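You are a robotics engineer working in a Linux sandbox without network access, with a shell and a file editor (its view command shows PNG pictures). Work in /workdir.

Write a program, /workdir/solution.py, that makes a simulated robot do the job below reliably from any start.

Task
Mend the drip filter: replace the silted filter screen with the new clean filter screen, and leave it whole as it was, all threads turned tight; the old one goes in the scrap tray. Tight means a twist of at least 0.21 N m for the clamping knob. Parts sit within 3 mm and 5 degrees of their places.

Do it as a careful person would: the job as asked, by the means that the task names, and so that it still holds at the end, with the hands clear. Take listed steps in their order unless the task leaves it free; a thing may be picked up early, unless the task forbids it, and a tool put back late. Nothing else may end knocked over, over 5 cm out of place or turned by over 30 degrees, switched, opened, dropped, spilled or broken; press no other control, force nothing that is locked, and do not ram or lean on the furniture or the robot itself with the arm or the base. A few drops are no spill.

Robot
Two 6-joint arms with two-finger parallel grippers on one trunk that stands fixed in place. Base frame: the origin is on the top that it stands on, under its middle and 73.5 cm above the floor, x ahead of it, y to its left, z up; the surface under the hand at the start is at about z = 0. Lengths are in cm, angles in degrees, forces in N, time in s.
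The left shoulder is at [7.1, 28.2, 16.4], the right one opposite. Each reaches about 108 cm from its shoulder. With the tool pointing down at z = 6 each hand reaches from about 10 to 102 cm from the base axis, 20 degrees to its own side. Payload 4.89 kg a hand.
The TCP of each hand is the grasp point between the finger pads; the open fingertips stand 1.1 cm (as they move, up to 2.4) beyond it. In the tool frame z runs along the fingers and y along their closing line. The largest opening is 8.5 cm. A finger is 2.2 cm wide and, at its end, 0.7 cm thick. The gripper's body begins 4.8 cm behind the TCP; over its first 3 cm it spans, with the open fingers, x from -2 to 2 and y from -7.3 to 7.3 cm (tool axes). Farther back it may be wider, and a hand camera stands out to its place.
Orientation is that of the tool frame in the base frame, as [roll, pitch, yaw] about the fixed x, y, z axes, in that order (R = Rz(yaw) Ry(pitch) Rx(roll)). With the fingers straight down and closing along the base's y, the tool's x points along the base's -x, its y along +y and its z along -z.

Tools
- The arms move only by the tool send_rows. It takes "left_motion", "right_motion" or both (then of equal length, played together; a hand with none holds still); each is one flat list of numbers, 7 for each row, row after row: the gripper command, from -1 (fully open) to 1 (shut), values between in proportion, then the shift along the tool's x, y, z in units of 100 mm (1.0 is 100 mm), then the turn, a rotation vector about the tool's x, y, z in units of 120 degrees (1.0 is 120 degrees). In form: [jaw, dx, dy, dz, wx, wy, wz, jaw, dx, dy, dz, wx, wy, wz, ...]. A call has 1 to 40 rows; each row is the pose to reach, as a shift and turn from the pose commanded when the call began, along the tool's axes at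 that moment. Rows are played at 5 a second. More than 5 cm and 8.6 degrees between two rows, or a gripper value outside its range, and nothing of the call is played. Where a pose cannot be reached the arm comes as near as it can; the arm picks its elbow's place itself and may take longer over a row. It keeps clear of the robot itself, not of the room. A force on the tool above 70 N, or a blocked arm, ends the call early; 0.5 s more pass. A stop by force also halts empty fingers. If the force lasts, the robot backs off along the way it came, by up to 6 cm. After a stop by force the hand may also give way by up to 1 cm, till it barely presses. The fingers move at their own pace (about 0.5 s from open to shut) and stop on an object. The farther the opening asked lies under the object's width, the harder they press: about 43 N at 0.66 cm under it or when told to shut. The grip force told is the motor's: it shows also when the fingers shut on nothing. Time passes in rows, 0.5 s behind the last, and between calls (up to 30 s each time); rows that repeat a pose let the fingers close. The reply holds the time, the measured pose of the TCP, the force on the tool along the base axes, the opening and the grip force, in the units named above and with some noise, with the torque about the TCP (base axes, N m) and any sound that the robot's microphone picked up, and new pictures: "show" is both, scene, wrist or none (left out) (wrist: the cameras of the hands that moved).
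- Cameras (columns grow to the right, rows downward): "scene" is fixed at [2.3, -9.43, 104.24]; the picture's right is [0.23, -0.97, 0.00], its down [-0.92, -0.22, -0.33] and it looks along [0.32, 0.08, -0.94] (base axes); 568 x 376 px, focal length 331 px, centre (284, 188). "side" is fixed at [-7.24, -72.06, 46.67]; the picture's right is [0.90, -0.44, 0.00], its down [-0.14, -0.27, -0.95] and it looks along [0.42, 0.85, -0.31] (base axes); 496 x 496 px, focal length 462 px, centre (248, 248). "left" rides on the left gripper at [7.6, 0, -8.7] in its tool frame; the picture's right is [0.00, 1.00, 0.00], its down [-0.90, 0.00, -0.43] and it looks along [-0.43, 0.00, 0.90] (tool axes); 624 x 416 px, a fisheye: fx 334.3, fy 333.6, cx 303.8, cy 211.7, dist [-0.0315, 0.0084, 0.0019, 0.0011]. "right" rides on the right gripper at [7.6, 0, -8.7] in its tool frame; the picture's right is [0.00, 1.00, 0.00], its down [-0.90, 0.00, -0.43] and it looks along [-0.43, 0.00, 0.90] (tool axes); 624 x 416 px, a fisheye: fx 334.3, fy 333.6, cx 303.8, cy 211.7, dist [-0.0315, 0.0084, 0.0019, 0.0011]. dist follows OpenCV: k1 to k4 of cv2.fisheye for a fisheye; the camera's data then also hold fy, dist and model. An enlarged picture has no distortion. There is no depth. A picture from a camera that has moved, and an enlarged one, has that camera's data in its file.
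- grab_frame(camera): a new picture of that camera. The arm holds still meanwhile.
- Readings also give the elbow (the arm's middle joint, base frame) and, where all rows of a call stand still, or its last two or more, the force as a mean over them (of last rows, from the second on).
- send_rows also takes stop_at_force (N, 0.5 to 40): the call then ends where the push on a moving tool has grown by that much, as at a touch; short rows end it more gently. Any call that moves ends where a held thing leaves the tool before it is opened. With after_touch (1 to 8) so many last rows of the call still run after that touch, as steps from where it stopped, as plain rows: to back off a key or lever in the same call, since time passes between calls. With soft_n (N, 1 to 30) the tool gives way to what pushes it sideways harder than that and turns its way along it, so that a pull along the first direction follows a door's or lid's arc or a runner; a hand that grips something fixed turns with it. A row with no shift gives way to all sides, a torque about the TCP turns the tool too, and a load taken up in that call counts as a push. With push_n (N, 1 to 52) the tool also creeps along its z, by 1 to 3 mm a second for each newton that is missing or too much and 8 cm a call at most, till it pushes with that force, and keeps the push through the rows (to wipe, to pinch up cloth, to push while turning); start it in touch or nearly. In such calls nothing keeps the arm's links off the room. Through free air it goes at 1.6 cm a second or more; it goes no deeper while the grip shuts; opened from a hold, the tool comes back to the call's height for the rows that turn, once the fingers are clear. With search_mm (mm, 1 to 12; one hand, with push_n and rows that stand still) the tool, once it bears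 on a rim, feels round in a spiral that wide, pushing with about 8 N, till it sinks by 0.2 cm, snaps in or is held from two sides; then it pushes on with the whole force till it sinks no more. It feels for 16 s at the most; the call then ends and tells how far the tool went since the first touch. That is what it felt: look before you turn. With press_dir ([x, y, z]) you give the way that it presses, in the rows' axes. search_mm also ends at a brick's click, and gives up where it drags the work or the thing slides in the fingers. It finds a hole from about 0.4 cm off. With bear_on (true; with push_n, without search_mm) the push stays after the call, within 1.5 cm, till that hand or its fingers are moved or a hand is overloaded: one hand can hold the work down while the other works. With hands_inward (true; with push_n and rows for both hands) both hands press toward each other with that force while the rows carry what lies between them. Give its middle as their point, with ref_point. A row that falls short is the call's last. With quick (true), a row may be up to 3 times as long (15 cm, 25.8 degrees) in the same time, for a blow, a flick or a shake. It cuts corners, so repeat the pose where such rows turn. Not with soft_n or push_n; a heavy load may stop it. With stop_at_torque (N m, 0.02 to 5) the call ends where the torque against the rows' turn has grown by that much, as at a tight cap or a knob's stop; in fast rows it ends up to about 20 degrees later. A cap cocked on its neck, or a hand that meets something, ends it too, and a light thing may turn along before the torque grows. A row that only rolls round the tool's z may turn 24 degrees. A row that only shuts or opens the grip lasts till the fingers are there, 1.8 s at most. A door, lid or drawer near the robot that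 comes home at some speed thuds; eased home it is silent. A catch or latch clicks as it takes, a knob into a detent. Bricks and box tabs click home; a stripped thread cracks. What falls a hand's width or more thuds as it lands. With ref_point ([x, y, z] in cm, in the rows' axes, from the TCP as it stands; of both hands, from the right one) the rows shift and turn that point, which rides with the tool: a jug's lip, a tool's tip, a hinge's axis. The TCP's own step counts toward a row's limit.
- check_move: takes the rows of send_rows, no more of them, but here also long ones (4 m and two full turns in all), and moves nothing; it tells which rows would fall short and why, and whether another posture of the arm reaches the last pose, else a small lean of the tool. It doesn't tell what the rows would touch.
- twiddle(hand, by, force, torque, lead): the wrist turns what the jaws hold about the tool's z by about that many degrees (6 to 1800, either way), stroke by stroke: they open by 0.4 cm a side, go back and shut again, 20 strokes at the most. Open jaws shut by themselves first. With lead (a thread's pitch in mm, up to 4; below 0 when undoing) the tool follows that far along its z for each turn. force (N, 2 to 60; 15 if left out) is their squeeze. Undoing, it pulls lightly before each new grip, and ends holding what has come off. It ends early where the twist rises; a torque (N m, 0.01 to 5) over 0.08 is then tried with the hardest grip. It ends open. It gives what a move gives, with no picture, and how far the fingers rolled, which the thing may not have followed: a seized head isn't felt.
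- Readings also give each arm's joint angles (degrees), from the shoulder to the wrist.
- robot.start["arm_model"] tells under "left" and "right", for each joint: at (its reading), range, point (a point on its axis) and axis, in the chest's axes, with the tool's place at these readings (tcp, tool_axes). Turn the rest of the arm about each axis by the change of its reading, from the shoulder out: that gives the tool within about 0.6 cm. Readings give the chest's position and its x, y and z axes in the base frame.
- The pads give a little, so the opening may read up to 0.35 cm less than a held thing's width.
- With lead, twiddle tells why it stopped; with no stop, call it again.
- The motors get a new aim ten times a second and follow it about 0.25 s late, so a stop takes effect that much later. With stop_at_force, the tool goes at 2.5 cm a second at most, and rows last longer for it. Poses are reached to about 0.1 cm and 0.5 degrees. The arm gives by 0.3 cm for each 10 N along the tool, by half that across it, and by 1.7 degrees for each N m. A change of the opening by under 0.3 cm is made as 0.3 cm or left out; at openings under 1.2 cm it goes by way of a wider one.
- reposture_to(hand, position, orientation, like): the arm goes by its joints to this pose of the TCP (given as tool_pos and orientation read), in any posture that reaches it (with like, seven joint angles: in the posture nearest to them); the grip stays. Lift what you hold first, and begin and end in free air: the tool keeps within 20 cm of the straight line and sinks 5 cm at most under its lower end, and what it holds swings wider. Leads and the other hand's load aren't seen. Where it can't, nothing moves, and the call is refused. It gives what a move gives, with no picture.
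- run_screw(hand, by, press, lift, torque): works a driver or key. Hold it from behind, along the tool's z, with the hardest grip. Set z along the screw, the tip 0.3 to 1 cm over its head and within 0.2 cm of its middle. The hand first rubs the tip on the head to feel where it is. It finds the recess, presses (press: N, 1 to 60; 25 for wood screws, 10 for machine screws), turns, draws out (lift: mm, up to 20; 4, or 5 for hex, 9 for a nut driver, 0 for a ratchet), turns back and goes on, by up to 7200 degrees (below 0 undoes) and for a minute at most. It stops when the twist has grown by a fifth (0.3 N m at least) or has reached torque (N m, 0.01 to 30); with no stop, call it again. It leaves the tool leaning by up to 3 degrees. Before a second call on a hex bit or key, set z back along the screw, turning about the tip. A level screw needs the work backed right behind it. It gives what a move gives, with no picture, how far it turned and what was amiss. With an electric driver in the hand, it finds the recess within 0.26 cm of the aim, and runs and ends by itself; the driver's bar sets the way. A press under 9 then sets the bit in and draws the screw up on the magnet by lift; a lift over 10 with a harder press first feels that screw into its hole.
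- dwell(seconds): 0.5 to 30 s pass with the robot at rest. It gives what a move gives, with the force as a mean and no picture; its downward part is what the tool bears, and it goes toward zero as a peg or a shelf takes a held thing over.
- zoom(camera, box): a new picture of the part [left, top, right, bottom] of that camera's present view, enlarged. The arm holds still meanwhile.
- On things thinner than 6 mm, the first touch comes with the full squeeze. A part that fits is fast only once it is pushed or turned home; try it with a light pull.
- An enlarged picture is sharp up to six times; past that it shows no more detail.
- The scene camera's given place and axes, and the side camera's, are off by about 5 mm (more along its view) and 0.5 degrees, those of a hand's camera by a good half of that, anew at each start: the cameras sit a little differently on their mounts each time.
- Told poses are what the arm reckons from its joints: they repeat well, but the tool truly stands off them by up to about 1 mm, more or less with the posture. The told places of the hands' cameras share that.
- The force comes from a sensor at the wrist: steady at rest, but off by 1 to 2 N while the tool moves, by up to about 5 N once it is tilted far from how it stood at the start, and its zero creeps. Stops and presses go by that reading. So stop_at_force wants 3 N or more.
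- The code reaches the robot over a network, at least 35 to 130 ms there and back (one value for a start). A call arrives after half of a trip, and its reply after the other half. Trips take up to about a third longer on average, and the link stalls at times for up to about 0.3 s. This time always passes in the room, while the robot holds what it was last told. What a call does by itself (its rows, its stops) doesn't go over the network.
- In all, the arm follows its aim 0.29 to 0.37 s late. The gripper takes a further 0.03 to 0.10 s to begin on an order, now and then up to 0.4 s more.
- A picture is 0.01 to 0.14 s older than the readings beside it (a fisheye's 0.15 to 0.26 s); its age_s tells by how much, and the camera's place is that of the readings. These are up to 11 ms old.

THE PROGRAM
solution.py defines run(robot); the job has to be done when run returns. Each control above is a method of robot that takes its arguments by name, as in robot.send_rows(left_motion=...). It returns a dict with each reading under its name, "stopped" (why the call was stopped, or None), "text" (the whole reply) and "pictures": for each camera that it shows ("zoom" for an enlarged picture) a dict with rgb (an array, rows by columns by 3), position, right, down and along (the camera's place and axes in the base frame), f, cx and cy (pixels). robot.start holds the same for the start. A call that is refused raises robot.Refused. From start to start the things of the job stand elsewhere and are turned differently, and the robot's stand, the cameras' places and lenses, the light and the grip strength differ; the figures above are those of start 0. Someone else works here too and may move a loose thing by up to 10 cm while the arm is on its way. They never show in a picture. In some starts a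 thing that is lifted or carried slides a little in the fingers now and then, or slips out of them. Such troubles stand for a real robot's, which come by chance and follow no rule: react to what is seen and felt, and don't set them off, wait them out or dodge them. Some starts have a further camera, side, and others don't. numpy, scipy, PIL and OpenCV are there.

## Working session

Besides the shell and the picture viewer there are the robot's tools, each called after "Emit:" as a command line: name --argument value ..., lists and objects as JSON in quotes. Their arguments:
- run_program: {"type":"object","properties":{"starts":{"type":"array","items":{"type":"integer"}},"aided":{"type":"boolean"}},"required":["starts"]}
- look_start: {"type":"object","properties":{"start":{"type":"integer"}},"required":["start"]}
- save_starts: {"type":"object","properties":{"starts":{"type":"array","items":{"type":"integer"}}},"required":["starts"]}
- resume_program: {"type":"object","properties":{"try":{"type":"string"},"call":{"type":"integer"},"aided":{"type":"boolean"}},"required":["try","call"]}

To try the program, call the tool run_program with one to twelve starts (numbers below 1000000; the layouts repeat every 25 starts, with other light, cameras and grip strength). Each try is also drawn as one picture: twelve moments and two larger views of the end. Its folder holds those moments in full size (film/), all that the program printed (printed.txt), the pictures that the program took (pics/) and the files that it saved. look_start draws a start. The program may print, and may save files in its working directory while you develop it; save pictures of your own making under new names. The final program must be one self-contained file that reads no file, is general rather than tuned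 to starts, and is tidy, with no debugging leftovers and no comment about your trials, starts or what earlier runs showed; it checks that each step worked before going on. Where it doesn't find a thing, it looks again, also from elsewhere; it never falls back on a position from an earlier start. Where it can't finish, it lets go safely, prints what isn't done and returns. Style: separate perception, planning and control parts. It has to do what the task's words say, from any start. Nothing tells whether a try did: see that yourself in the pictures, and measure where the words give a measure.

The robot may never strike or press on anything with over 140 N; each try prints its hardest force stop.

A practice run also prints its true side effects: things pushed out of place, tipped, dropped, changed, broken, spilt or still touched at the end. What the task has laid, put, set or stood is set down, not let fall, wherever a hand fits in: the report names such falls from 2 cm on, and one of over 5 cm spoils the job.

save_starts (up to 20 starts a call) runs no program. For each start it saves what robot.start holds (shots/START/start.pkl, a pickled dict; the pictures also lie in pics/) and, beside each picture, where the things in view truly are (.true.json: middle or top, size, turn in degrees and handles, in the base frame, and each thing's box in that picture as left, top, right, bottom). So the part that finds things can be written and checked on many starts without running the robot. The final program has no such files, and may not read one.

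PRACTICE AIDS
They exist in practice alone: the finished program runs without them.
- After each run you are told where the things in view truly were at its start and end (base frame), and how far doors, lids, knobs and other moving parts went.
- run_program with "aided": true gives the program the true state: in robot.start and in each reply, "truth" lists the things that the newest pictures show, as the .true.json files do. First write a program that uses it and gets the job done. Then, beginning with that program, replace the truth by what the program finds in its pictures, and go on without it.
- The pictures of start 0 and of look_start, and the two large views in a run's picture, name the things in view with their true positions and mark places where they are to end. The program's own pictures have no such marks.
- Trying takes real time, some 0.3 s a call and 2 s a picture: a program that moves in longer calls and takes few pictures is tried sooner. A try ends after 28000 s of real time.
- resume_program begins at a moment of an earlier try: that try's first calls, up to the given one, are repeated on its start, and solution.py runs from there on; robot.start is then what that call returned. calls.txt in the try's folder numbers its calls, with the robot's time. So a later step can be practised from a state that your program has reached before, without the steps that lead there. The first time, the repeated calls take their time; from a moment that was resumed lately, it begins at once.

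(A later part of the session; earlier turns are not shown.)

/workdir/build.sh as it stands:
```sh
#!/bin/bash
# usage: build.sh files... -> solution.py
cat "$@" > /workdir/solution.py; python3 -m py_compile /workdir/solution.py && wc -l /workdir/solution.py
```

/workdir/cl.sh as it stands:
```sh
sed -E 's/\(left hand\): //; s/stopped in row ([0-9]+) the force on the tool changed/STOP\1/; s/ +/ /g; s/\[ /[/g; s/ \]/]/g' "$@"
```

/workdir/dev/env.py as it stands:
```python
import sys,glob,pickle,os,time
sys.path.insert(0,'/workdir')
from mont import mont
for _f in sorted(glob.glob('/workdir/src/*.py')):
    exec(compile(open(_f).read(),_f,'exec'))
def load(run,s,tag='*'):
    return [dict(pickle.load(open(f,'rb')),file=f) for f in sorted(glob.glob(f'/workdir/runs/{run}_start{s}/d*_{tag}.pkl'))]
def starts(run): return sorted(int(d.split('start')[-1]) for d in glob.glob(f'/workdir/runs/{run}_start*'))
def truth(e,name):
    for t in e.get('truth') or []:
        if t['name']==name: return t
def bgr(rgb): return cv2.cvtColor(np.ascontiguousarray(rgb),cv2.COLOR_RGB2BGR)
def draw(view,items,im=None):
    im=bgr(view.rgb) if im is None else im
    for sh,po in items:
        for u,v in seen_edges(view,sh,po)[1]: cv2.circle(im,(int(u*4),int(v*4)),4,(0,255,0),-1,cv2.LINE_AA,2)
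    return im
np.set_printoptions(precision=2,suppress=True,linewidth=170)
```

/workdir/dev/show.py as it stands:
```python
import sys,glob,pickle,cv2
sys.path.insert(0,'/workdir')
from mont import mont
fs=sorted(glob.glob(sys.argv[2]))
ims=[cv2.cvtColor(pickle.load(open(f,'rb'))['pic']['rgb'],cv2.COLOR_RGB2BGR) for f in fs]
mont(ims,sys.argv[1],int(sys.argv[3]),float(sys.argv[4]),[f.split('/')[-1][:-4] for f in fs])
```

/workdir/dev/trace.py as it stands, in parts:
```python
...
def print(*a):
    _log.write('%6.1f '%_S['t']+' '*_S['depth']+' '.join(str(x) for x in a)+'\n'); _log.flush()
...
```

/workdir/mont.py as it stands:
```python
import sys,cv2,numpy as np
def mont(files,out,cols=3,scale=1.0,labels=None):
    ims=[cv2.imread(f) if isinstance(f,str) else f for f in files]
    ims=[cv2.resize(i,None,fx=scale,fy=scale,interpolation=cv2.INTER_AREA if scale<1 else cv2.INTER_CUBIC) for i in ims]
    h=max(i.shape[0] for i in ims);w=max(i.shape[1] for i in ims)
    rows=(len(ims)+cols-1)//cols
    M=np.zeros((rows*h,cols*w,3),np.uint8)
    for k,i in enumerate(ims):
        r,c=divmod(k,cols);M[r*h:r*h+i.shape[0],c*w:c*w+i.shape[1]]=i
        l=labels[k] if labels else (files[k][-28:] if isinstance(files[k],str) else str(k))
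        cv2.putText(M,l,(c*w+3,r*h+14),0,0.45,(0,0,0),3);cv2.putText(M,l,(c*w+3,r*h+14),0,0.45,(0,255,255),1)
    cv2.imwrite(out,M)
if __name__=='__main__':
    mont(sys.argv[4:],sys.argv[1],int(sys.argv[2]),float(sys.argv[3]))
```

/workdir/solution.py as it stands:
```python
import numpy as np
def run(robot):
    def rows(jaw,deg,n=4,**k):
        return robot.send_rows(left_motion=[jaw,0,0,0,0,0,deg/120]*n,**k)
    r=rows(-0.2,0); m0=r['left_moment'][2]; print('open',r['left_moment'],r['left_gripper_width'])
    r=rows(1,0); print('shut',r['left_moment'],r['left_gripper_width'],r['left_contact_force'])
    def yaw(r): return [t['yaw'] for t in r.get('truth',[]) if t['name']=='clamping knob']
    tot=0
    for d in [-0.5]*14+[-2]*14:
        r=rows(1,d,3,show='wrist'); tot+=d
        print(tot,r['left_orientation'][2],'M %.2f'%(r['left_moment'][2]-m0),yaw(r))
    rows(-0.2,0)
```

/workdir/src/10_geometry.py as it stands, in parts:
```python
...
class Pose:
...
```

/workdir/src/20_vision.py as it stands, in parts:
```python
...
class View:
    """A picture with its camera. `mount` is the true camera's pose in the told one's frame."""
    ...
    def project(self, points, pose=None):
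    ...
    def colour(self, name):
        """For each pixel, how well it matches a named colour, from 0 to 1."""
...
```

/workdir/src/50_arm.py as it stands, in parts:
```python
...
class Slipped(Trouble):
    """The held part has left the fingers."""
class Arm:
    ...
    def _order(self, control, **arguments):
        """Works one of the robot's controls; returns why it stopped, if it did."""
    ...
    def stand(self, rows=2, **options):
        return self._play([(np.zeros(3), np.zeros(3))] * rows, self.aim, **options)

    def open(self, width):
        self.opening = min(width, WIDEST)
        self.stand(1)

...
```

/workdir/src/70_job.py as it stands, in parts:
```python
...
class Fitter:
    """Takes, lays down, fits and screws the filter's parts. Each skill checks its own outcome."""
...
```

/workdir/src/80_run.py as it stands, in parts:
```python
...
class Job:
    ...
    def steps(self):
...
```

Emit:
resume_program --try "015_start0" --call 342 --aided true

```text
start 0: the program ran to its end; ended at 597 s after 31 calls; force stops 0; side effects: none; picture: runs/016_start0/film.png
truly, at the start (base frame, cm): filter head middle [39.1, 14.5, 9.4], turned -86.0 degrees; clean filter screen middle [19.8, -7.5, 4.9], turned 162.0 degrees; filter housing middle [39.1, 14.5, 11.6], turned -86.0 degrees; clamping knob middle [39.1, 14.5, 17.5], turned -86.0 degrees; filter scrap top [33.1, -8.4, 1.3], turned 10.0 degrees; drip filter leaflet middle [64.4, -6.6, 13.3], turned -90.0 degrees; scrap tray middle [33.1, -8.4, 2.2], turned 10.0 degrees; filter parts board middle [35.1, 11.7, 0.5], turned -88.0 degrees
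truly, at the end (base frame, cm): filter head middle [39.0, 14.5, 9.4], turned -86.0 degrees; clean filter screen middle [39.1, 14.5, 10.4], turned 162.0 degrees; filter housing middle [39.1, 14.5, 11.6], turned -86.0 degrees; clamping knob middle [39.0, 14.5, 17.5], turned -39.0 degrees; silted filter screen middle [33.1, -8.6, 5.3], turned -89.0 degrees; filter scrap top [33.1, -8.4, 1.3], turned 10.0 degrees; filter parts board middle [35.1, 11.7, 0.5], turned -88.0 degrees; scrap tray middle [33.1, -8.4, 2.2], turned 10.0 degrees; drip filter leaflet middle [64.4, -6.6, 13.3], turned -90.0 degrees
open [-0.05, -0.02, 0.01] 5.17
shut [-0.36, -0.06, -0.08] 3.17 [1.4, 0.0, 0.0]
-0.5 -163.0 M -0.33 [-74.0]
-1.0 -162.4 M -0.22 [-73.0]
-1.5 -162.1 M -0.35 [-73.0]
-2.0 -161.5 M -0.05 [-72.0]
-2.5 -160.9 M -0.24 [-72.0]
-3.0 -160.7 M -0.28 [-72.0]
-3.5 -160.0 M -0.17 [-71.0]
-4.0 -159.3 M -0.32 [-70.0]
-4.5 -159.1 M -0.34 [-70.0]
-5.0 -158.4 M -0.12 [-69.0]
-5.5 -158.1 M -0.34 [-69.0]
-6.0 -157.4 M -0.31 [-68.0]
-6.5 -156.9 M -0.13 [-68.0]
-7.0 -156.6 M -0.21 [-68.0]
-9.0 -154.6 M -0.16 [-66.0]
-11.0 -152.2 M -0.24 [-63.0]
-13.0 -150.2 M 0.00 [-61.0]
-15.0 -148.3 M -0.01 [-59.0]
-17.0 -146.4 M -0.06 [-57.0]
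-19.0 -144.4 M -0.13 [-55.0]
-21.0 -142.4 M -0.07 [-53.0]
-23.0 -140.3 M -0.09 [-51.0]
-25.0 -138.3 M -0.06 [-49.0]
-27.0 -136.4 M -0.05 [-47.0]
-29.0 -134.4 M -0.05 [-45.0]
-31.0 -132.3 M -0.06 [-43.0]
-33.0 -130.3 M -0.02 [-41.0]
-35.0 -128.2 M -0.02 [-39.0]
```

```bash
cd /workdir; cat > dev/x5.py <<'EOF'
def DEV(j):
    a,P=j.arm,j.pilot
    rng=np.random.default_rng(int(a.pose.p[0]*100+j.spare_arm.pose.p[1]*1000)%100000+SEED)
    lifts=dict(n=0,fuse=None); chosen=set(rng.choice(8,3,replace=False)); print('DROPS at',chosen)
    seen=set()
    nl=Fitter.note_load
    def note_load(s,part,pose):
        key=(part.name,part in s.bench.stack)
        if key not in seen and (key[1] or SILTED not in s.bench.stack and (part is not SILTED)):
            seen.add(key); lifts['fuse']=int(rng.integers(8,45)) if lifts['n'] in chosen else None; lifts['n']+=1
        else: lifts['fuse']=None
        nl(s,part,pose)
    Fitter.note_load=note_load
    play=Arm._play
    def _play(s,steps,goal,**o):
        if s is a and P.load and lifts['fuse'] is not None and np.linalg.norm(steps[-1][0])>0.5:
            k=lifts['fuse']; lifts['fuse']-=len(steps) if not o else 0
            if lifts['fuse']<0 or (a.pose.p[2]>goal.p[2]+1):
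                k=min(k,len(steps)-1); lifts['fuse']=None
                jaw=1-2*(a.width+2.5)/8.5
                st=steps[:k+3]
                rows=[float(x) for i,(sh,t) in enumerate(st) for x in (1 if i<max(k,0) else max(jaw,-1),*sh/10,*t/120)]
                a._order(j.robot.send_rows,left_motion=rows); a.aim=a.pose; a.stand(2)
                print('FORCED DROP',P.load.name,a.pose.p)
                raise Slipped('forced')
        return play(s,steps,goal,**o)
    Arm._play=_play
    j.do()
SEED=0
EOF
./build.sh src/*.py dev/trace.py dev/x5.py
```

```text
1849 /workdir/solution.py
```

Emit:
run_program --starts '[1,3,6,8,10,12,13,22]' --aided true

```text
start 1: the program ran to its end; ended at 340 s after 220 calls; force stops 0; side effects: none; picture: runs/017_start1/film.png
truly, at the start (base frame, cm): filter head middle [36.9, 17.5, 9.4], turned -116.0 degrees; clean filter screen middle [22.7, -3.9, 4.9], turned -148.0 degrees; filter housing middle [36.9, 17.5, 11.6], turned -116.0 degrees; clamping knob middle [36.9, 17.5, 17.5], turned -116.0 degrees; filter scrap top [43.0, -19.8, 1.3], turned -86.0 degrees; drip filter leaflet middle [64.3, -6.8, 13.3], turned -90.0 degrees; basil seed tin lid middle [66.0, 59.2, 1.8], turned 96.0 degrees; basil seed tin middle [66.0, 59.2, 1.0], turned 96.0 degrees; scrap tray middle [43.0, -19.8, 2.2], turned -86.0 degrees; filter parts board middle [33.9, 10.6, 0.5], turned -86.0 degrees
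truly, at the end (base frame, cm): filter head middle [36.9, 17.5, 9.4], turned -116.0 degrees; clean filter screen middle [22.7, -3.9, 4.9], turned -148.0 degrees; pressure cone middle [42.6, -2.5, 1.7], turned -117.0 degrees; filter housing middle [33.5, 39.0, 6.1], turned -113.0 degrees; clamping knob middle [21.0, 20.0, 1.7], turned 119.0 degrees; silted filter screen middle [43.0, -19.7, 5.3], turned -130.0 degrees; filter scrap top [43.0, -19.9, 1.3], turned -86.0 degrees; scrap tray middle [43.0, -19.9, 2.2], turned -86.0 degrees; drip filter leaflet middle [64.3, -6.8, 13.3], turned -90.0 degrees

start 3: the program ran to its end; ended at 760 s after 513 calls; force stops 0; side effects: none; picture: runs/017_start3/film.png
truly, at the start (base frame, cm): filter head middle [26.5, 12.3, 9.4], turned -94.0 degrees; clean filter screen middle [20.8, -11.0, 4.9], turned -18.0 degrees; filter housing middle [26.5, 12.3, 11.6], turned -94.0 degrees; clamping knob middle [26.5, 12.3, 17.5], turned -94.0 degrees; filter scrap top [39.6, -21.2, 1.3], turned -91.0 degrees; drip filter leaflet middle [64.5, -9.1, 13.3], turned -89.0 degrees; scrap tray middle [39.6, -21.2, 2.2], turned -91.0 degrees; basil seed tin lid middle [66.0, 59.2, 1.8], turned 95.0 degrees; basil seed tin middle [66.0, 59.2, 1.0], turned 95.0 degrees; filter parts board middle [33.3, 9.9, 0.5], turned -91.0 degrees
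truly, at the end (base frame, cm): filter head middle [26.5, 12.3, 9.4], turned -94.0 degrees; clean filter screen middle [26.5, 12.3, 10.4], turned -17.0 degrees; filter housing middle [26.6, 12.3, 11.5], turned -89.0 degrees; clamping knob middle [26.5, 12.3, 17.5], turned -81.0 degrees; silted filter screen middle [39.7, -21.3, 5.3], turned -90.0 degrees; filter scrap top [39.6, -21.2, 1.3], turned -91.0 degrees; scrap tray middle [39.6, -21.2, 2.2], turned -91.0 degrees; drip filter leaflet middle [64.5, -9.1, 13.3], turned -89.0 degrees

start 6: the program ran to its end; ended at 841 s after 511 calls; force stops 0; side effects: none; picture: runs/017_start6/film.png
truly, at the start (base frame, cm): filter head middle [25.3, 19.3, 9.4], turned -96.0 degrees; clean filter screen middle [20.2, -9.0, 4.9], turned -140.0 degrees; filter housing middle [25.3, 19.3, 11.6], turned -96.0 degrees; clamping knob middle [25.3, 19.3, 17.5], turned -96.0 degrees; filter scrap top [32.3, -5.1, 1.3], turned 74.0 degrees; scrap tray middle [32.3, -5.1, 2.2], turned 74.0 degrees; drip filter leaflet middle [63.7, -10.0, 13.3], turned -91.0 degrees; basil seed tin lid middle [66.0, 59.2, 1.8], turned 95.0 degrees; filter parts board middle [32.6, 17.9, 0.5], turned -91.0 degrees; basil seed tin middle [66.0, 59.2, 1.0], turned 95.0 degrees
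truly, at the end (base frame, cm): filter head middle [25.3, 19.3, 9.4], turned -96.0 degrees; clean filter screen middle [25.3, 19.3, 10.4], turned -127.0 degrees; filter housing middle [25.3, 19.3, 11.5], turned -94.0 degrees; clamping knob middle [25.3, 19.3, 17.5], turned -169.0 degrees; silted filter screen middle [32.3, -5.2, 5.3], turned -95.0 degrees; filter scrap top [32.3, -5.1, 1.3], turned 74.0 degrees; scrap tray middle [32.3, -5.1, 2.2], turned 74.0 degrees; drip filter leaflet middle [63.7, -10.0, 13.3], turned -91.0 degrees; filter parts board middle [32.6, 17.9, 0.5], turned -91.0 degrees

start 8: the program ran to its end; ended at 1016 s after 647 calls; force stops 0; side effects: none; picture: runs/017_start8/film.png
truly, at the start (base frame, cm): filter head middle [33.7, 13.0, 9.4], turned -106.0 degrees; clean filter screen middle [19.7, -8.0, 4.9], turned 177.0 degrees; filter housing middle [33.7, 13.0, 11.6], turned -106.0 degrees; clamping knob middle [33.7, 13.0, 17.5], turned -106.0 degrees; filter scrap top [39.4, -22.8, 1.3], turned -91.0 degrees; drip filter leaflet middle [64.1, -6.5, 13.3], turned -92.0 degrees; scrap tray middle [39.4, -22.8, 2.2], turned -91.0 degrees; basil seed tin lid middle [66.0, 59.2, 1.8], turned 95.0 degrees
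truly, at the end (base frame, cm): filter head middle [33.6, 13.0, 9.4], turned -106.0 degrees; clean filter screen middle [33.6, 13.0, 10.4], turned -173.0 degrees; filter housing middle [33.6, 13.0, 11.5], turned -109.0 degrees; clamping knob middle [33.6, 13.0, 17.5], turned -33.0 degrees; silted filter screen middle [39.4, -22.8, 5.3], turned -106.0 degrees; filter scrap top [39.4, -22.8, 1.3], turned -91.0 degrees; scrap tray middle [39.4, -22.8, 2.2], turned -91.0 degrees; drip filter leaflet middle [64.1, -6.5, 13.3], turned -92.0 degrees

start 10: the program ran to its end; ended at 297 s after 182 calls; force stops 0; side effects: none; picture: runs/017_start10/film.png
truly, at the start (base frame, cm): filter head middle [34.8, 6.7, 9.4], turned -63.0 degrees; clean filter screen middle [18.9, -9.1, 4.9], turned -1.0 degrees; filter housing middle [34.8, 6.7, 11.6], turned -63.0 degrees; clamping knob middle [34.8, 6.7, 17.5], turned -63.0 degrees; filter scrap top [36.8, -25.7, 1.3], turned -91.0 degrees; drip filter leaflet middle [60.0, -16.6, 13.3], turned -92.0 degrees
truly, at the end (base frame, cm): filter head middle [34.9, 6.7, 9.4], turned -63.0 degrees; clean filter screen middle [18.9, -9.1, 4.9], turned -1.0 degrees; pressure cone middle [18.1, 20.0, 1.7], turned -62.0 degrees; filter housing middle [30.4, 29.8, 6.1], turned -65.0 degrees; clamping knob middle [42.3, 25.6, 1.7], turned 134.0 degrees; silted filter screen middle [36.8, -25.8, 5.3], turned -53.0 degrees; filter scrap top [36.8, -25.7, 1.3], turned -91.0 degrees; scrap tray middle [36.8, -25.7, 2.2], turned -91.0 degrees; drip filter leaflet middle [60.0, -16.6, 13.3], turned -92.0 degrees

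start 12: the program ran to its end; ended at 770 s after 495 calls; force stops 1, the hardest at 70 N; side effects: none; picture: runs/017_start12/film.png
truly, at the start (base frame, cm): filter head middle [33.0, 11.6, 9.4], turned -76.0 degrees; clean filter screen middle [19.0, -7.0, 4.9], turned -29.0 degrees; filter housing middle [33.0, 11.6, 11.6], turned -76.0 degrees; clamping knob middle [33.0, 11.6, 17.5], turned -76.0 degrees; filter scrap top [37.4, -25.5, 1.3], turned -95.0 degrees; drip filter leaflet middle [64.3, -6.8, 13.3], turned -90.0 degrees; scrap tray middle [37.4, -25.5, 2.2], turned -95.0 degrees; basil seed tin lid middle [66.0, 59.2, 1.8], turned 95.0 degrees; basil seed tin middle [66.0, 59.2, 1.0], turned 95.0 degrees
truly, at the end (base frame, cm): filter head middle [33.1, 11.6, 9.4], turned -76.0 degrees; clean filter screen middle [33.1, 11.5, 10.4], turned -34.0 degrees; filter housing middle [33.1, 11.6, 11.5], turned -81.0 degrees; clamping knob middle [33.1, 11.6, 17.5], turned -78.0 degrees; silted filter screen middle [37.3, -25.5, 5.3], turned -83.0 degrees; filter scrap top [37.4, -25.5, 1.3], turned -95.0 degrees; scrap tray middle [37.4, -25.5, 2.2], turned -95.0 degrees; drip filter leaflet middle [64.3, -6.8, 13.3], turned -90.0 degrees

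start 13: the program ran to its end; ended at 773 s after 501 calls; force stops 0; side effects: none; picture: runs/017_start13/film.png
truly, at the start (base frame, cm): filter head middle [38.4, 8.5, 9.4], turned -149.0 degrees; clean filter screen middle [21.1, -6.6, 4.9], turned 153.0 degrees; filter housing middle [38.4, 8.5, 11.6], turned -149.0 degrees; clamping knob middle [38.4, 8.5, 17.5], turned -149.0 degrees; filter scrap top [41.9, -27.4, 1.3], turned -91.0 degrees; drip filter leaflet middle [64.6, -9.3, 13.3], turned -89.0 degrees; scrap tray middle [41.9, -27.4, 2.2], turned -91.0 degrees; basil seed tin lid middle [66.0, 54.2, 1.8], turned 95.0 degrees; basil seed tin middle [66.0, 54.2, 1.0], turned 95.0 degrees
truly, at the end (base frame, cm): filter head middle [38.4, 8.5, 9.4], turned -149.0 degrees; clean filter screen middle [38.3, 8.5, 10.4], turned 153.0 degrees; filter housing middle [38.3, 8.6, 11.5], turned -149.0 degrees; clamping knob middle [38.4, 8.5, 17.5], turned -172.0 degrees; silted filter screen middle [41.8, -27.5, 5.3], turned -148.0 degrees; filter scrap top [41.9, -27.4, 1.3], turned -91.0 degrees; scrap tray middle [41.9, -27.4, 2.2], turned -91.0 degrees; drip filter leaflet middle [64.6, -9.3, 13.3], turned -89.0 degrees

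start 22: the program ran to its end; ended at 716 s after 450 calls; force stops 0; side effects: none; picture: runs/017_start22/film.png
truly, at the start (base frame, cm): filter head middle [38.0, 3.9, 9.4], turned -90.0 degrees; clean filter screen middle [27.4, 5.6, 4.9], turned 15.0 degrees; filter housing middle [38.0, 3.9, 11.6], turned -90.0 degrees; clamping knob middle [38.0, 3.9, 17.5], turned -90.0 degrees; filter scrap top [41.6, -16.5, 1.3], turned -89.0 degrees; drip filter leaflet middle [63.9, -1.2, 13.3], turned -91.0 degrees; scrap tray middle [41.6, -16.5, 2.2], turned -89.0 degrees; filter parts board middle [34.2, 14.4, 0.5], turned -89.0 degrees
truly, at the end (base frame, cm): filter head middle [38.0, 4.0, 9.4], turned -89.0 degrees; clean filter screen middle [38.0, 3.9, 10.4], turned 9.0 degrees; filter housing middle [38.1, 3.9, 11.5], turned -92.0 degrees; clamping knob middle [38.0, 4.0, 17.5], turned -90.0 degrees; silted filter screen middle [41.6, -16.6, 5.3], turned -90.0 degrees; filter scrap top [41.6, -16.5, 1.3], turned -89.0 degrees; scrap tray middle [41.6, -16.5, 2.2], turned -89.0 degrees; drip filter leaflet middle [63.9, -1.2, 13.3], turned -91.0 degrees
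```

```bash
cd /workdir; for s in 1 3 6 8 10 12 13 22; do echo == $s; grep -E "While|Not done|Error|mended|FORCED|fit_anyhow" runs/017_start$s/log.txt | ./cl.sh | cut -c1-170; done; for s in 1 10; do tail -22 runs/017_start$s/log.txt | cut -c1-170; done
```

```text
== 1
 201.5 FORCED DROP housing [33.7 38.9 12.42]
 201.5 While trying to take off the housing: forced.
 221.3 fit_anyhow #26 housing 0.84 ev 291 col 1.00 [33.62 38.95 6.] tilt 0.2 hd -100 err [0.02 0.05 -0.1] true tilt 0
 332.7 FORCED DROP silted screen [43.09 -19.71 12.02]
 332.7 While trying to put the silted screen in the scrap tray: forced.
 337.9 While trying to put the silted screen in the scrap tray: [50.1 -19.8 30.9] is out of reach.
 337.9 While trying to put the silted screen in the scrap tray: [50.1 -19.8 30.9] is out of reach.
 337.9 While trying to put the silted screen in the scrap tray: [50.1 -19.8 30.9] is out of reach.
 337.9 While trying to put the silted screen in the scrap tray: [50.1 -19.8 30.9] is out of reach.
 337.9 While trying to put the silted screen in the scrap tray: [50.1 -19.8 30.9] is out of reach.
 337.9 While trying to put the silted screen in the scrap tray: [50.1 -19.8 30.9] is out of reach.
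 337.9 While trying to put the silted screen in the scrap tray: [50.1 -19.8 30.9] is out of reach.
 340.1 Not done: put the silted screen in the scrap tray; fit the clean screen; fit the pressure cone; fit the housing; screw the clamping knob tight; see that the silted
== 3
 138.1 FORCED DROP clamping knob [49.19 6.9 22.56]
 138.1 While trying to take off the clamping knob: forced.
 152.6 fit_anyhow #17 clamping knob 0.85 ev 193 col 1.00 [46.75 7.07 2.49] tilt 89.8 hd 14 err [0.05 -0.03 -0.01] true tilt 90
 217.1 fit_anyhow #28 clamping knob 0.74 ev 156 col 1.00 [39.2 6.85 1.67] tilt 0.6 hd 154 err [0.1 0.05 -0.03] true tilt 0
 445.4 FORCED DROP pressure cone [35.1 8.78 22.68]
 445.4 While trying to fit the pressure cone: forced.
 465.8 fit_anyhow #73 pressure cone 0.93 ev 363 col 1.00 [37.9 -0.23 1.65] tilt 0.3 hd -159 err [0.1 -0.03 -0.05] true tilt 0
 525.0 FORCED DROP housing [26.46 12.28 26.66]
 525.0 While trying to fit the housing: forced.
 542.0 fit_anyhow #91 housing 0.63 ev 109 col 1.00 [26.49 12.32 11.51] tilt 0.1 hd -93 err [-0.01 0.02 -0.09] true tilt 0
 759.9 The filter is mended.
== 6
 348.7 FORCED DROP clean screen [25.35 19.31 26.04]
 348.7 While trying to fit the clean screen: forced.
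 367.0 fit_anyhow #50 clean screen 0.77 ev 214 col 0.62 [25.26 19.24 10.4] tilt 0.1 hd 162 err [-0.04 0.04 0.] true tilt 0
 445.2 FORCED DROP pressure cone [25.23 19.29 21.03]
 445.2 While trying to fit the pressure cone: forced.
 464.3 fit_anyhow #68 pressure cone 0.33 ev -43 col 0.00 [23.56 21.1 3.93] tilt 71.1 hd -35 err [-1.64 1.8 -11.27] true tilt 0
 477.1 fit_anyhow #71 pressure cone 0.32 ev -74 col 0.00 [20.1 13.81 0.99] tilt 92.9 hd 174 err [-5.1 -5.49 -14.21] true tilt 0
 495.3 fit_anyhow #75 pressure cone 0.76 ev 202 col 0.79 [25.19 19.35 15.22] tilt 0.3 hd -55 err [-0.01 0.05 0.02] true tilt 0
 569.0 FORCED DROP housing [25.19 19.33 26.62]
 569.0 While trying to fit the housing: forced.
 590.9 fit_anyhow #93 housing 0.58 ev 80 col 1.00 [25.19 19.35 11.57] tilt 0.2 hd 66 err [-0.01 -0.05 -0.03] true tilt 0
 841.3 The filter is mended.
== 8
 194.7 FORCED DROP housing [45.5 32.4 12.43]
 194.7 While trying to take off the housing: forced.
 217.9 fit_anyhow #26 housing 0.78 ev 242 col 1.00 [45.4 32.46 6.04] tilt 0.3 hd -9 err [-0.1 0.06 -0.06] true tilt 0
 363.3 FORCED DROP clean screen [33.61 13.04 26.07]
 363.3 While trying to fit the clean screen: forced.
 384.1 fit_anyhow #59 clean screen 0.80 ev 233 col 0.62 [33.61 13.03 10.39] tilt 0.2 hd 6 err [0.01 0.03 -0.01] true tilt 0
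 521.2 FORCED DROP clamping knob [41.19 13.04 22.52]
 521.2 While trying to screw the clamping knob tight: forced.
 540.2 fit_anyhow #91 clamping knob 0.30 ev -88 col 0.01 [36.82 -29.3 1.97] tilt 94.4 hd -91 err [-15.68 -38.7 0.37] true tilt 90
 583.7 fit_anyhow #96 clamping knob 0.31 ev -76 col 0.01 [40.31 -28.66 -1.96] tilt 76.9 hd 89 err [-12.19 -38.06 -3.56] true tilt 90
 631.1 fit_anyhow #101 clamping knob 0.23 ev -107 col 0.74 [39.05 -24.16 3.11] tilt 77.6 hd 64 err [-13.45 -33.56 1.51] true tilt 90
 657.8 fit_anyhow #103 clamping knob 0.03 ev -122 col 0.47 [20.98 39.91 2.26] tilt 92.4 hd -180 err [-31.52 30.51 0.66] true tilt 90
 686.8 fit_anyhow #107 clamping knob 0.28 ev -100 col 0.07 [41.61 -29.4 2.08] tilt 98.8 hd -88 err [-10.89 -38.8 0.48] true tilt 90
 707.3 fit_anyhow #110 clamping knob 0.20 ev -123 col 0.17 [43.18 -29.76 -0.12] tilt 78.1 hd -91 err [-9.32 -39.16 -1.72] true tilt 90
 737.4 fit_anyhow #114 clamping knob 0.82 ev 171 col 1.00 [52.48 9.44 1.6] tilt 90.0 hd -162 err [-0.02 0.04 -0.] true tilt 90
 827.4 fit_anyhow #131 clamping knob 0.82 ev 198 col 1.00 [45.57 32.43 1.72] tilt 0.6 hd -159 err [-0.03 0.13 0.02] true tilt 0
1015.6 The filter is mended.
== 10
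 289.8 FORCED DROP silted screen [36.8 -25.82 12.07]
 289.8 While trying to put the silted screen in the scrap tray: forced.
 295.1 While trying to put the silted screen in the scrap tray: [43.9 -25. 30.9] is out of reach.
 295.1 While trying to put the silted screen in the scrap tray: [43.9 -25. 30.9] is out of reach.
 295.1 While trying to put the silted screen in the scrap tray: [43.9 -25. 30.9] is out of reach.
 295.1 While trying to put the silted screen in the scrap tray: [43.9 -25. 30.9] is out of reach.
 295.1 While trying to put the silted screen in the scrap tray: [43.9 -25. 30.9] is out of reach.
 295.1 While trying to put the silted screen in the scrap tray: [43.9 -25. 30.9] is out of reach.
 295.1 While trying to put the silted screen in the scrap tray: [43.9 -25. 30.9] is out of reach.
 297.3 Not done: put the silted screen in the scrap tray; fit the clean screen; fit the pressure cone; fit the housing; screw the clamping knob tight; see that the silted
== 12
 149.7 FORCED DROP clamping knob [46.74 25.96 6.58]
 149.7 While trying to take off the clamping knob: forced.
 170.1 fit_anyhow #19 clamping knob 0.87 ev 223 col 1.00 [46.96 26.41 1.71] tilt 0.2 hd -138 err [-0.04 0.01 0.01] true tilt 0
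 243.6 FORCED DROP housing [35.48 34.89 12.73]
 243.6 While trying to take off the housing: forced.
 270.1 fit_anyhow #35 housing 0.83 ev 284 col 0.99 [35.47 34.93 6.02] tilt 0.2 hd 7 err [-0.03 0.03 -0.08] true tilt 0
 462.5 FORCED DROP pressure cone [33.05 11.53 21.14]
 462.5 While trying to fit the pressure cone: forced.
 479.1 fit_anyhow #76 pressure cone 0.46 ev 3 col 0.00 [30.45 11.5 3.25] tilt 93.3 hd 180 err [-2.55 -0. -11.95] true tilt 0
 496.9 fit_anyhow #79 pressure cone 0.36 ev -41 col 0.00 [30.57 11.67 2.06] tilt 106.4 hd 179 err [-2.43 0.17 -13.14] true tilt 0
 517.3 fit_anyhow #83 pressure cone 0.79 ev 216 col 0.81 [33.05 11.52 15.17] tilt 0.1 hd 27 err [0.05 0.02 -0.03] true tilt 0
 770.4 The filter is mended.
== 13
 231.8 FORCED DROP pressure cone [39.6 27.64 6.63]
 231.8 While trying to take off the pressure cone: forced.
 249.3 fit_anyhow #33 pressure cone 0.77 ev 238 col 1.00 [39.55 27.64 1.73] tilt 0.1 hd 31 err [-0.05 -0.06 0.03] true tilt 0
 403.3 FORCED DROP pressure cone [38.39 8.48 21.2]
 403.3 While trying to fit the pressure cone: forced.
 420.0 fit_anyhow #67 pressure cone 0.37 ev -22 col 0.00 [37.01 10.81 3.36] tilt 114.2 hd 134 err [-1.39 2.31 -11.84] true tilt 0
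 437.5 fit_anyhow #71 pressure cone 0.44 ev -7 col 0.00 [35.93 9.63 2.65] tilt 96.6 hd 155 err [-2.47 1.13 -12.55] true tilt 0
 456.3 fit_anyhow #75 pressure cone 0.82 ev 239 col 0.81 [38.37 8.5 15.17] tilt 0.0 hd 169 err [-0.03 -0. -0.03] true tilt 0
 550.4 FORCED DROP clamping knob [40.52 12.95 22.52]
 550.4 While trying to screw the clamping knob tight: forced.
 570.5 fit_anyhow #99 clamping knob 0.88 ev 233 col 1.00 [32.51 21.84 1.7] tilt 0.7 hd -176 err [0.01 0.04 0.] true tilt 0
 760.0 While trying to take the hand clear: the left hand did not get to [46.8 -27.5 38.]: it fell short.
 762.4 While trying to take the hand clear: the left hand did not get to [46.8 -27.4 38.]: it fell short.
 764.8 While trying to take the hand clear: the left hand did not get to [46.7 -27.3 38.]: it fell short.
 767.2 While trying to take the hand clear: the left hand did not get to [46.7 -27.3 38.]: it fell short.
 769.7 While trying to take the hand clear: the left hand did not get to [46.6 -27.2 38.]: it fell short.
 772.6 The filter is mended.
== 22
 241.9 FORCED DROP pressure cone [41.83 26.48 6.69]
 241.9 While trying to take off the pressure cone: forced.
 261.9 fit_anyhow #33 pressure cone 0.89 ev 333 col 1.00 [41.89 26.49 1.68] tilt 0.1 hd 95 err [-0.01 -0.01 -0.02] true tilt 0
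 443.8 FORCED DROP housing [37.98 4.01 26.63]
 443.8 While trying to fit the housing: forced.
 464.8 fit_anyhow #75 housing 0.57 ev 71 col 1.00 [37.95 4. 11.55] tilt 0.1 hd 107 err [-0.05 0. -0.05] true tilt 0
 542.7 FORCED DROP clamping knob [38.02 3.98 21.48]
 542.7 While trying to screw the clamping knob tight: forced.
 567.3 fit_anyhow #94 clamping knob 0.74 ev 152 col 0.94 [38.01 4. 18.24] tilt 0.2 hd 55 err [0.01 -0. 0.04] true tilt 0
 715.8 The filter is mended.
 337.9 pick_up silted screen
 337.9 While trying to put the silted screen in the scrap tray: [ 50.1 -19.8  30.9] is out of reach.
 337.9 recover
 337.9 pick_up silted screen
 337.9 While trying to put the silted screen in the scrap tray: [ 50.1 -19.8  30.9] is out of reach.
 337.9 recover
 337.9 pick_up silted screen
 337.9 While trying to put the silted screen in the scrap tray: [ 50.1 -19.8  30.9] is out of reach.
 337.9 recover
 337.9 pick_up silted screen
 337.9 While trying to put the silted screen in the scrap tray: [ 50.1 -19.8  30.9] is out of reach.
 337.9 recover
 337.9 pick_up silted screen
 337.9 While trying to put the silted screen in the scrap tray: [ 50.1 -19.8  30.9] is out of reach.
 337.9 recover
 337.9 pick_up silted screen
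 337.9 While trying to put the silted screen in the scrap tray: [ 50.1 -19.8  30.9] is out of reach.
 337.9 recover
 337.9 pick_up silted screen
 337.9 While trying to put the silted screen in the scrap tray: [ 50.1 -19.8  30.9] is out of reach.
 337.9 recover
 340.1 Not done: put the silted screen in the scrap tray; fit the clean screen; fit the pressure cone; fit the housing; screw the clamping knob tight; see that the silted
 295.1 pick_up silted screen
 295.1 While trying to put the silted screen in the scrap tray: [ 43.9 -25.   30.9] is out of reach.
 295.1 recover
 295.1 pick_up silted screen
 295.1 While trying to put the silted screen in the scrap tray: [ 43.9 -25.   30.9] is out of reach.
 295.1 recover
 295.1 pick_up silted screen
 295.1 While trying to put the silted screen in the scrap tray: [ 43.9 -25.   30.9] is out of reach.
 295.1 recover
 295.1 pick_up silted screen
 295.1 While trying to put the silted screen in the scrap tray: [ 43.9 -25.   30.9] is out of reach.
 295.1 recover
 295.1 pick_up silted screen
 295.1 While trying to put the silted screen in the scrap tray: [ 43.9 -25.   30.9] is out of reach.
 295.1 recover
 295.1 pick_up silted screen
 295.1 While trying to put the silted screen in the scrap tray: [ 43.9 -25.   30.9] is out of reach.
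 295.1 recover
 295.1 pick_up silted screen
 295.1 While trying to put the silted screen in the scrap tray: [ 43.9 -25.   30.9] is out of reach.
 295.1 recover
 297.3 Not done: put the silted screen in the scrap tray; fit the clean screen; fit the pressure cone; fit the housing; screw the clamping knob tight; see that the silted
```

```bash
cd /workdir; sed -n '/fit_anyhow #83/,$p' runs/017_start12/log.txt | ./cl.sh | cut -c1-170 | head -40; grep -n "stop:" runs/017_start12/log.txt | ./cl.sh | awk '{print}' | grep -v "the force \[" | head; grep -E "sightings" runs/017_start8/log.txt runs/017_start12/log.txt | ./cl.sh | cut -c1-170
```

```text
 517.3 fit_anyhow #83 pressure cone 0.79 ev 216 col 0.81 [33.05 11.52 15.17] tilt 0.1 hd 27 err [0.05 0.02 -0.03] true tilt 0
 526.1 fit_near #84 pressure cone 0.85 [33.07 11.53 15.12] tilt 0.1 err [0.07 0.03 -0.08] true tilt 0
 532.3 fit_near #85 pressure cone 0.90 [33.09 11.52 15.14] tilt 0.2 err [0.09 0.02 -0.06] true tilt 0
 533.8 shut_on w 3.27 F [0.4 1.1 -1.9]
 537.6 fit_held #86 pressure cone 0.91 moved [0.05 -0.01 -0.01] swing 0.1 tilt 0.2 err [0.02 0.01 -0.] true tilt 0
 537.6 put_on_rod
 540.6 fit_near #87 rod 0.87 [33.06 11.58 12.15] tilt 0.0 err [0.06 -0.02 2.75] true tilt 0
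 540.6 fit_held #88 pressure cone 0.88 moved [-0. -0. 0.01] swing 0.0 tilt 0.6 err [0.04 0.06 0.01] true tilt 0
 543.8 fit_held #89 pressure cone 0.90 moved [0. -0. -0.] swing 0.0 tilt 0.2 err [0.04 -0.01 -0.02] true tilt 0
 549.1 stop: row 13 the force [33.06, 11.55, 16.85] [1.1, -0.1, 0.1] [-0.01, 0.14, 0.03] 3.27
 549.1 lower_to True underside [33.05 11.54 14.35] rod [33.06 11.58] F [1.1 -0.1 0.1]
 552.9 fit_near #90 pressure cone 0.87 [33.03 11.55 15.14] tilt 0.1 err [0.03 -0.05 -0.06] true tilt 0
 552.9 Done: fit the pressure cone.
 552.9 pick_up housing
 556.3 fit_near #91 housing 0.94 [35.44 34.91 5.94] tilt 0.3 err [-0.06 0.01 -0.16] true tilt 0
 559.4 fit_near #92 housing 0.91 [35.48 34.91 5.96] tilt 0.2 err [-0.02 0.01 -0.14] true tilt 0
 564.9 fit_near #93 housing 0.88 [35.49 34.9 5.97] tilt 0.3 err [-0.01 0. -0.13] true tilt 0
 566.4 shut_on w 5.60 F [0.6 0.7 -1.3]
 568.9 fit_held #94 housing 0.86 moved [0.01 0.04 0.] swing 0.0 tilt 0.3 err [0.05 -0.04 -0.12] true tilt 0
 568.9 put_on_rod
 572.7 fit_near #95 rod 0.72 [33.02 11.57 12.15] tilt 0.0 err [0.02 -0.03 2.75] true tilt 0
 572.7 fit_held #96 housing 0.84 moved [-0. -0. -0.] swing 0.1 tilt 0.6 err [0.02 -0.03 -0.] true tilt 0
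 576.0 fit_held #97 housing 0.82 moved [0. -0. -0.] swing 0.0 tilt 0.0 err [0.05 -0.04 -0.06] true tilt 0
 585.7 stop: row 33 the force [33.01, 11.54, 14.58] [0.5, -0.3, -0.2] [0.02, 0.05, 0.02] 5.6
 585.7 lower_to True underside [33.05 11.54 6.35] rod [33.02 11.57] F [0.5 -0.3 -0.2]
 589.7 fit_near #98 housing 0.76 [33.06 11.57 11.44] tilt 0.1 err [0.06 -0.03 -0.16] true tilt 0
 589.7 Done: fit the housing.
 592.9 fit_near #99 clamping knob 0.95 [46.8 25.91 1.63] tilt 0.3 err [-0. 0.01 -0.07] true tilt 0
 592.9 pick_up clamping knob
 594.6 fit_near #100 clamping knob 0.95 [46.77 25.92 1.66] tilt 0.3 err [-0.03 0.02 -0.04] true tilt 0
 598.4 fit_near #101 clamping knob 0.85 [46.8 25.93 1.68] tilt 0.4 err [-0. 0.03 -0.02] true tilt 0
 602.3 fit_near #102 clamping knob 0.91 [46.81 25.93 1.67] tilt 0.3 err [0.01 0.03 -0.03] true tilt 0
 603.9 shut_on w 3.15 F [0.4 0.5 -0.5]
 606.2 fit_held #103 clamping knob 0.79 moved [0.01 -0.01 -0.01] swing 0.4 tilt 0.4 err [0.05 0.03 0.01] true tilt 0
 606.2 start_thread
 610.5 fit_near #104 rod 0.86 [33.05 11.57 12.15] tilt 0.0 err [0.05 -0.03 2.75] true tilt 0
 610.5 fit_held #105 clamping knob 0.79 moved [0.02 0. -0.33] swing 0.2 tilt 0.3 err [0.02 -0.05 0.03] true tilt 0
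 616.6 fit_held #106 clamping knob 0.84 moved [0.01 0. -0.02] swing 0.1 tilt 0.1 err [-0.02 0.06 -0.05] true tilt 0
 621.1 stop: row 5 the force [33.02, 11.59, 19.67] [0.2, 0.3, 0.5] [-0.04, 0.03, 0.03] 3.15
 621.1 lower_to True underside [33.03 11.58 17.46] rod [33.05 11.57] F [0.2 0.3 0.5]
201: 728.3 stop: row 4 the torque [33.05, 11.55, 19.28] [-0.8, 0.6, -0.3] [0.08, 0.06, -0.27] 3.2
runs/017_start8/log.txt: 12.5 sightings #1 clean screen [19.5 -7.8 4.9] [32.2 6.3 5.4] true [19.7, -8.0, 4.9]
runs/017_start8/log.txt: 205.4 sightings #23 housing [45.3 32.4 6.] [37.9 18.4 4.2] true [45.5, 32.4, 6.1]
runs/017_start8/log.txt: 371.9 sightings #56 clean screen [32.2 13.1 5.4] [35.6 20.3 5.4] true [33.6, 13.0, 10.4]
runs/017_start8/log.txt: 527.3 sightings #88 clamping knob [37.9 -30.4 1.7] [20.5 48.7 1.7] true [52.5, 9.4, 1.6]
runs/017_start8/log.txt: 573.2 sightings #93 clamping knob [39.1 -27.2 2.1] [21. 48.7 1.7] true [52.5, 9.4, 1.6]
runs/017_start8/log.txt: 617.0 sightings #98 clamping knob [41. -24.9 2.1] [21.3 39.2 1.7] true [52.5, 9.4, 1.6]
runs/017_start8/log.txt: 670.5 sightings #104 clamping knob [40.8 -31.5 1.7] [43.4 -31.5 1.7] true [52.5, 9.4, 1.6]
runs/017_start8/log.txt: 723.8 sightings #111 clamping knob [52.7 7.7 0.8] [58.1 -26.1 0.8] true [52.5, 9.4, 1.6]
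runs/017_start12/log.txt: 12.9 sightings #1 clean screen [18.5 -7.5 4.9] [30.8 18.3 5.4] true [19.0, -7.0, 4.9]
runs/017_start12/log.txt: 158.2 sightings #16 clamping knob [46.8 26.3 1.7] [37.4 9.8 2.2] true [47.0, 26.4, 1.7]
runs/017_start12/log.txt: 255.7 sightings #32 housing [35.4 34.9 6.] [57. -11.9 2.8] true [35.5, 34.9, 6.1]
runs/017_start12/log.txt: 469.9 sightings #73 pressure cone [30.1 12.5 2.2] [30.3 10.1 2.2] true [33.0, 11.5, 15.2]
runs/017_start12/log.txt: 505.1 sightings #80 pressure cone [29.8 14.1 2.2] true [33.0, 11.5, 15.2]
```

```bash
cd /workdir; ./cl.sh runs/017_start12/log.txt | grep -n "stop:" | cut -c1-150; ls runs/017_start12 | grep -v "^d[0-9]"; cat runs/017_start12/printed.txt | head; python3 dev/show.py v/a.png 'runs/017_start8/d*_grab_frame.pkl' 4 0.5; ls runs/017_start8/d*_grab_frame.pkl | wc -l
```

```text
36: 119.9 stop: row 3 the force [33.04, 11.54, 19.86] [0.5, -0.8, -1.1] [0.04, -0.02, -0.04] 3.27
57: 209.7 stop: row 13 the force [46.79, 25.96, 3.4] [0.2, 0.2, -0.3] [-0.05, -0.02, 0.01] 3.15
68: 243.6 stop: row 1 the force [35.48, 34.89, 12.73] [-0.3, -0.6, 3.1] [0.01, -0.03, 0.02] 5.28
83: 299.7 stop: row 13 the force [35.54, 34.89, 9.08] [-0.2, 0.1, -0.1] [-0.02, -0.03, 0.02] 5.6
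95: 335.9 stop: row 13 the force [44.0, -7.93, 3.36] [0.5, -0.1, 0.4] [-0.02, 0.03, 0.02] 3.15
107: 382.8 stop: row 13 the force [37.31, -25.51, 8.85] [0.5, 0.7, 0.1] [-0.13, 0.07, 0.03] 3.48
121: 429.8 stop: row 33 the force [33.01, 11.53, 13.99] [0.3, 0.0, -0.3] [-0.01, 0.01, 0.04] 3.52
152: 549.1 stop: row 13 the force [33.06, 11.55, 16.85] [1.1, -0.1, 0.1] [-0.01, 0.14, 0.03] 3.27
166: 585.7 stop: row 33 the force [33.01, 11.54, 14.58] [0.5, -0.3, -0.2] [0.02, 0.05, 0.02] 5.6
181: 621.1 stop: row 5 the force [33.02, 11.59, 19.67] [0.2, 0.3, 0.5] [-0.04, 0.03, 0.03] 3.15
189: 657.9 stop: row 4 the force [33.07, 11.57, 19.82] [0.2, 1.2, -0.4] [-0.15, 0.04, 0.03] 3.35
201: 728.3 stop: row 4 the torque [33.05, 11.55, 19.28] [-0.8, 0.6, -0.3] [0.08, 0.06, -0.27] 3.2
calls.txt
film
film.png
log.txt
pics
printed.txt
solution.py
17
```

```bash
cd /workdir; cat > dev/t15.py <<'EOF'
exec(open('/workdir/dev/env.py').read())
ims=[];labs=[]
for s,n,sh in [(8,88,KNOB),(8,93,KNOB),(12,73,CONE)]:
    e=load('017',s)[n-1]; v=View(e['pic'],Pose(*e['mount']),e['gain'])
    t=truth(e,{'clamping knob':'clamping knob','pressure cone':'pressure cone'}[sh.name])
    c=np.array(t['centre']); u=v.project(c).astype(int)
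    print(cv2.cvtColor((v.smooth[u[1]-4:u[1]+5:4,u[0]-4:u[0]+5:4]*v.gain/255).astype(np.float32),cv2.COLOR_RGB2HSV).reshape(-1,3)[::2])
    ims+=[bgr(v.rgb),cv2.cvtColor((v.colour(sh.colour)*255).astype(np.uint8),cv2.COLOR_GRAY2BGR)]; labs+=[str(n),'']
mont(ims,'/workdir/v/a.png',2,0.8,labs)
EOF
python3 dev/t15.py
```

```text
[[325.85   0.02   0.63]
 [ 10.52   0.02   0.41]
 [329.56   0.02   0.63]
 [315.01   0.02   0.63]
 [  0.17   0.02   0.32]]
[[20.22  0.85  0.55]
 [22.34  0.63  0.51]
 [20.42  0.83  0.84]
 [19.56  0.88  0.74]
 [19.17  0.72  0.61]]
[[51.34  0.2   0.84]
 [81.39  0.    0.87]
 [33.17  0.15  0.64]
 [59.45  0.41  1.  ]
 [46.66  0.49  0.96]]
```

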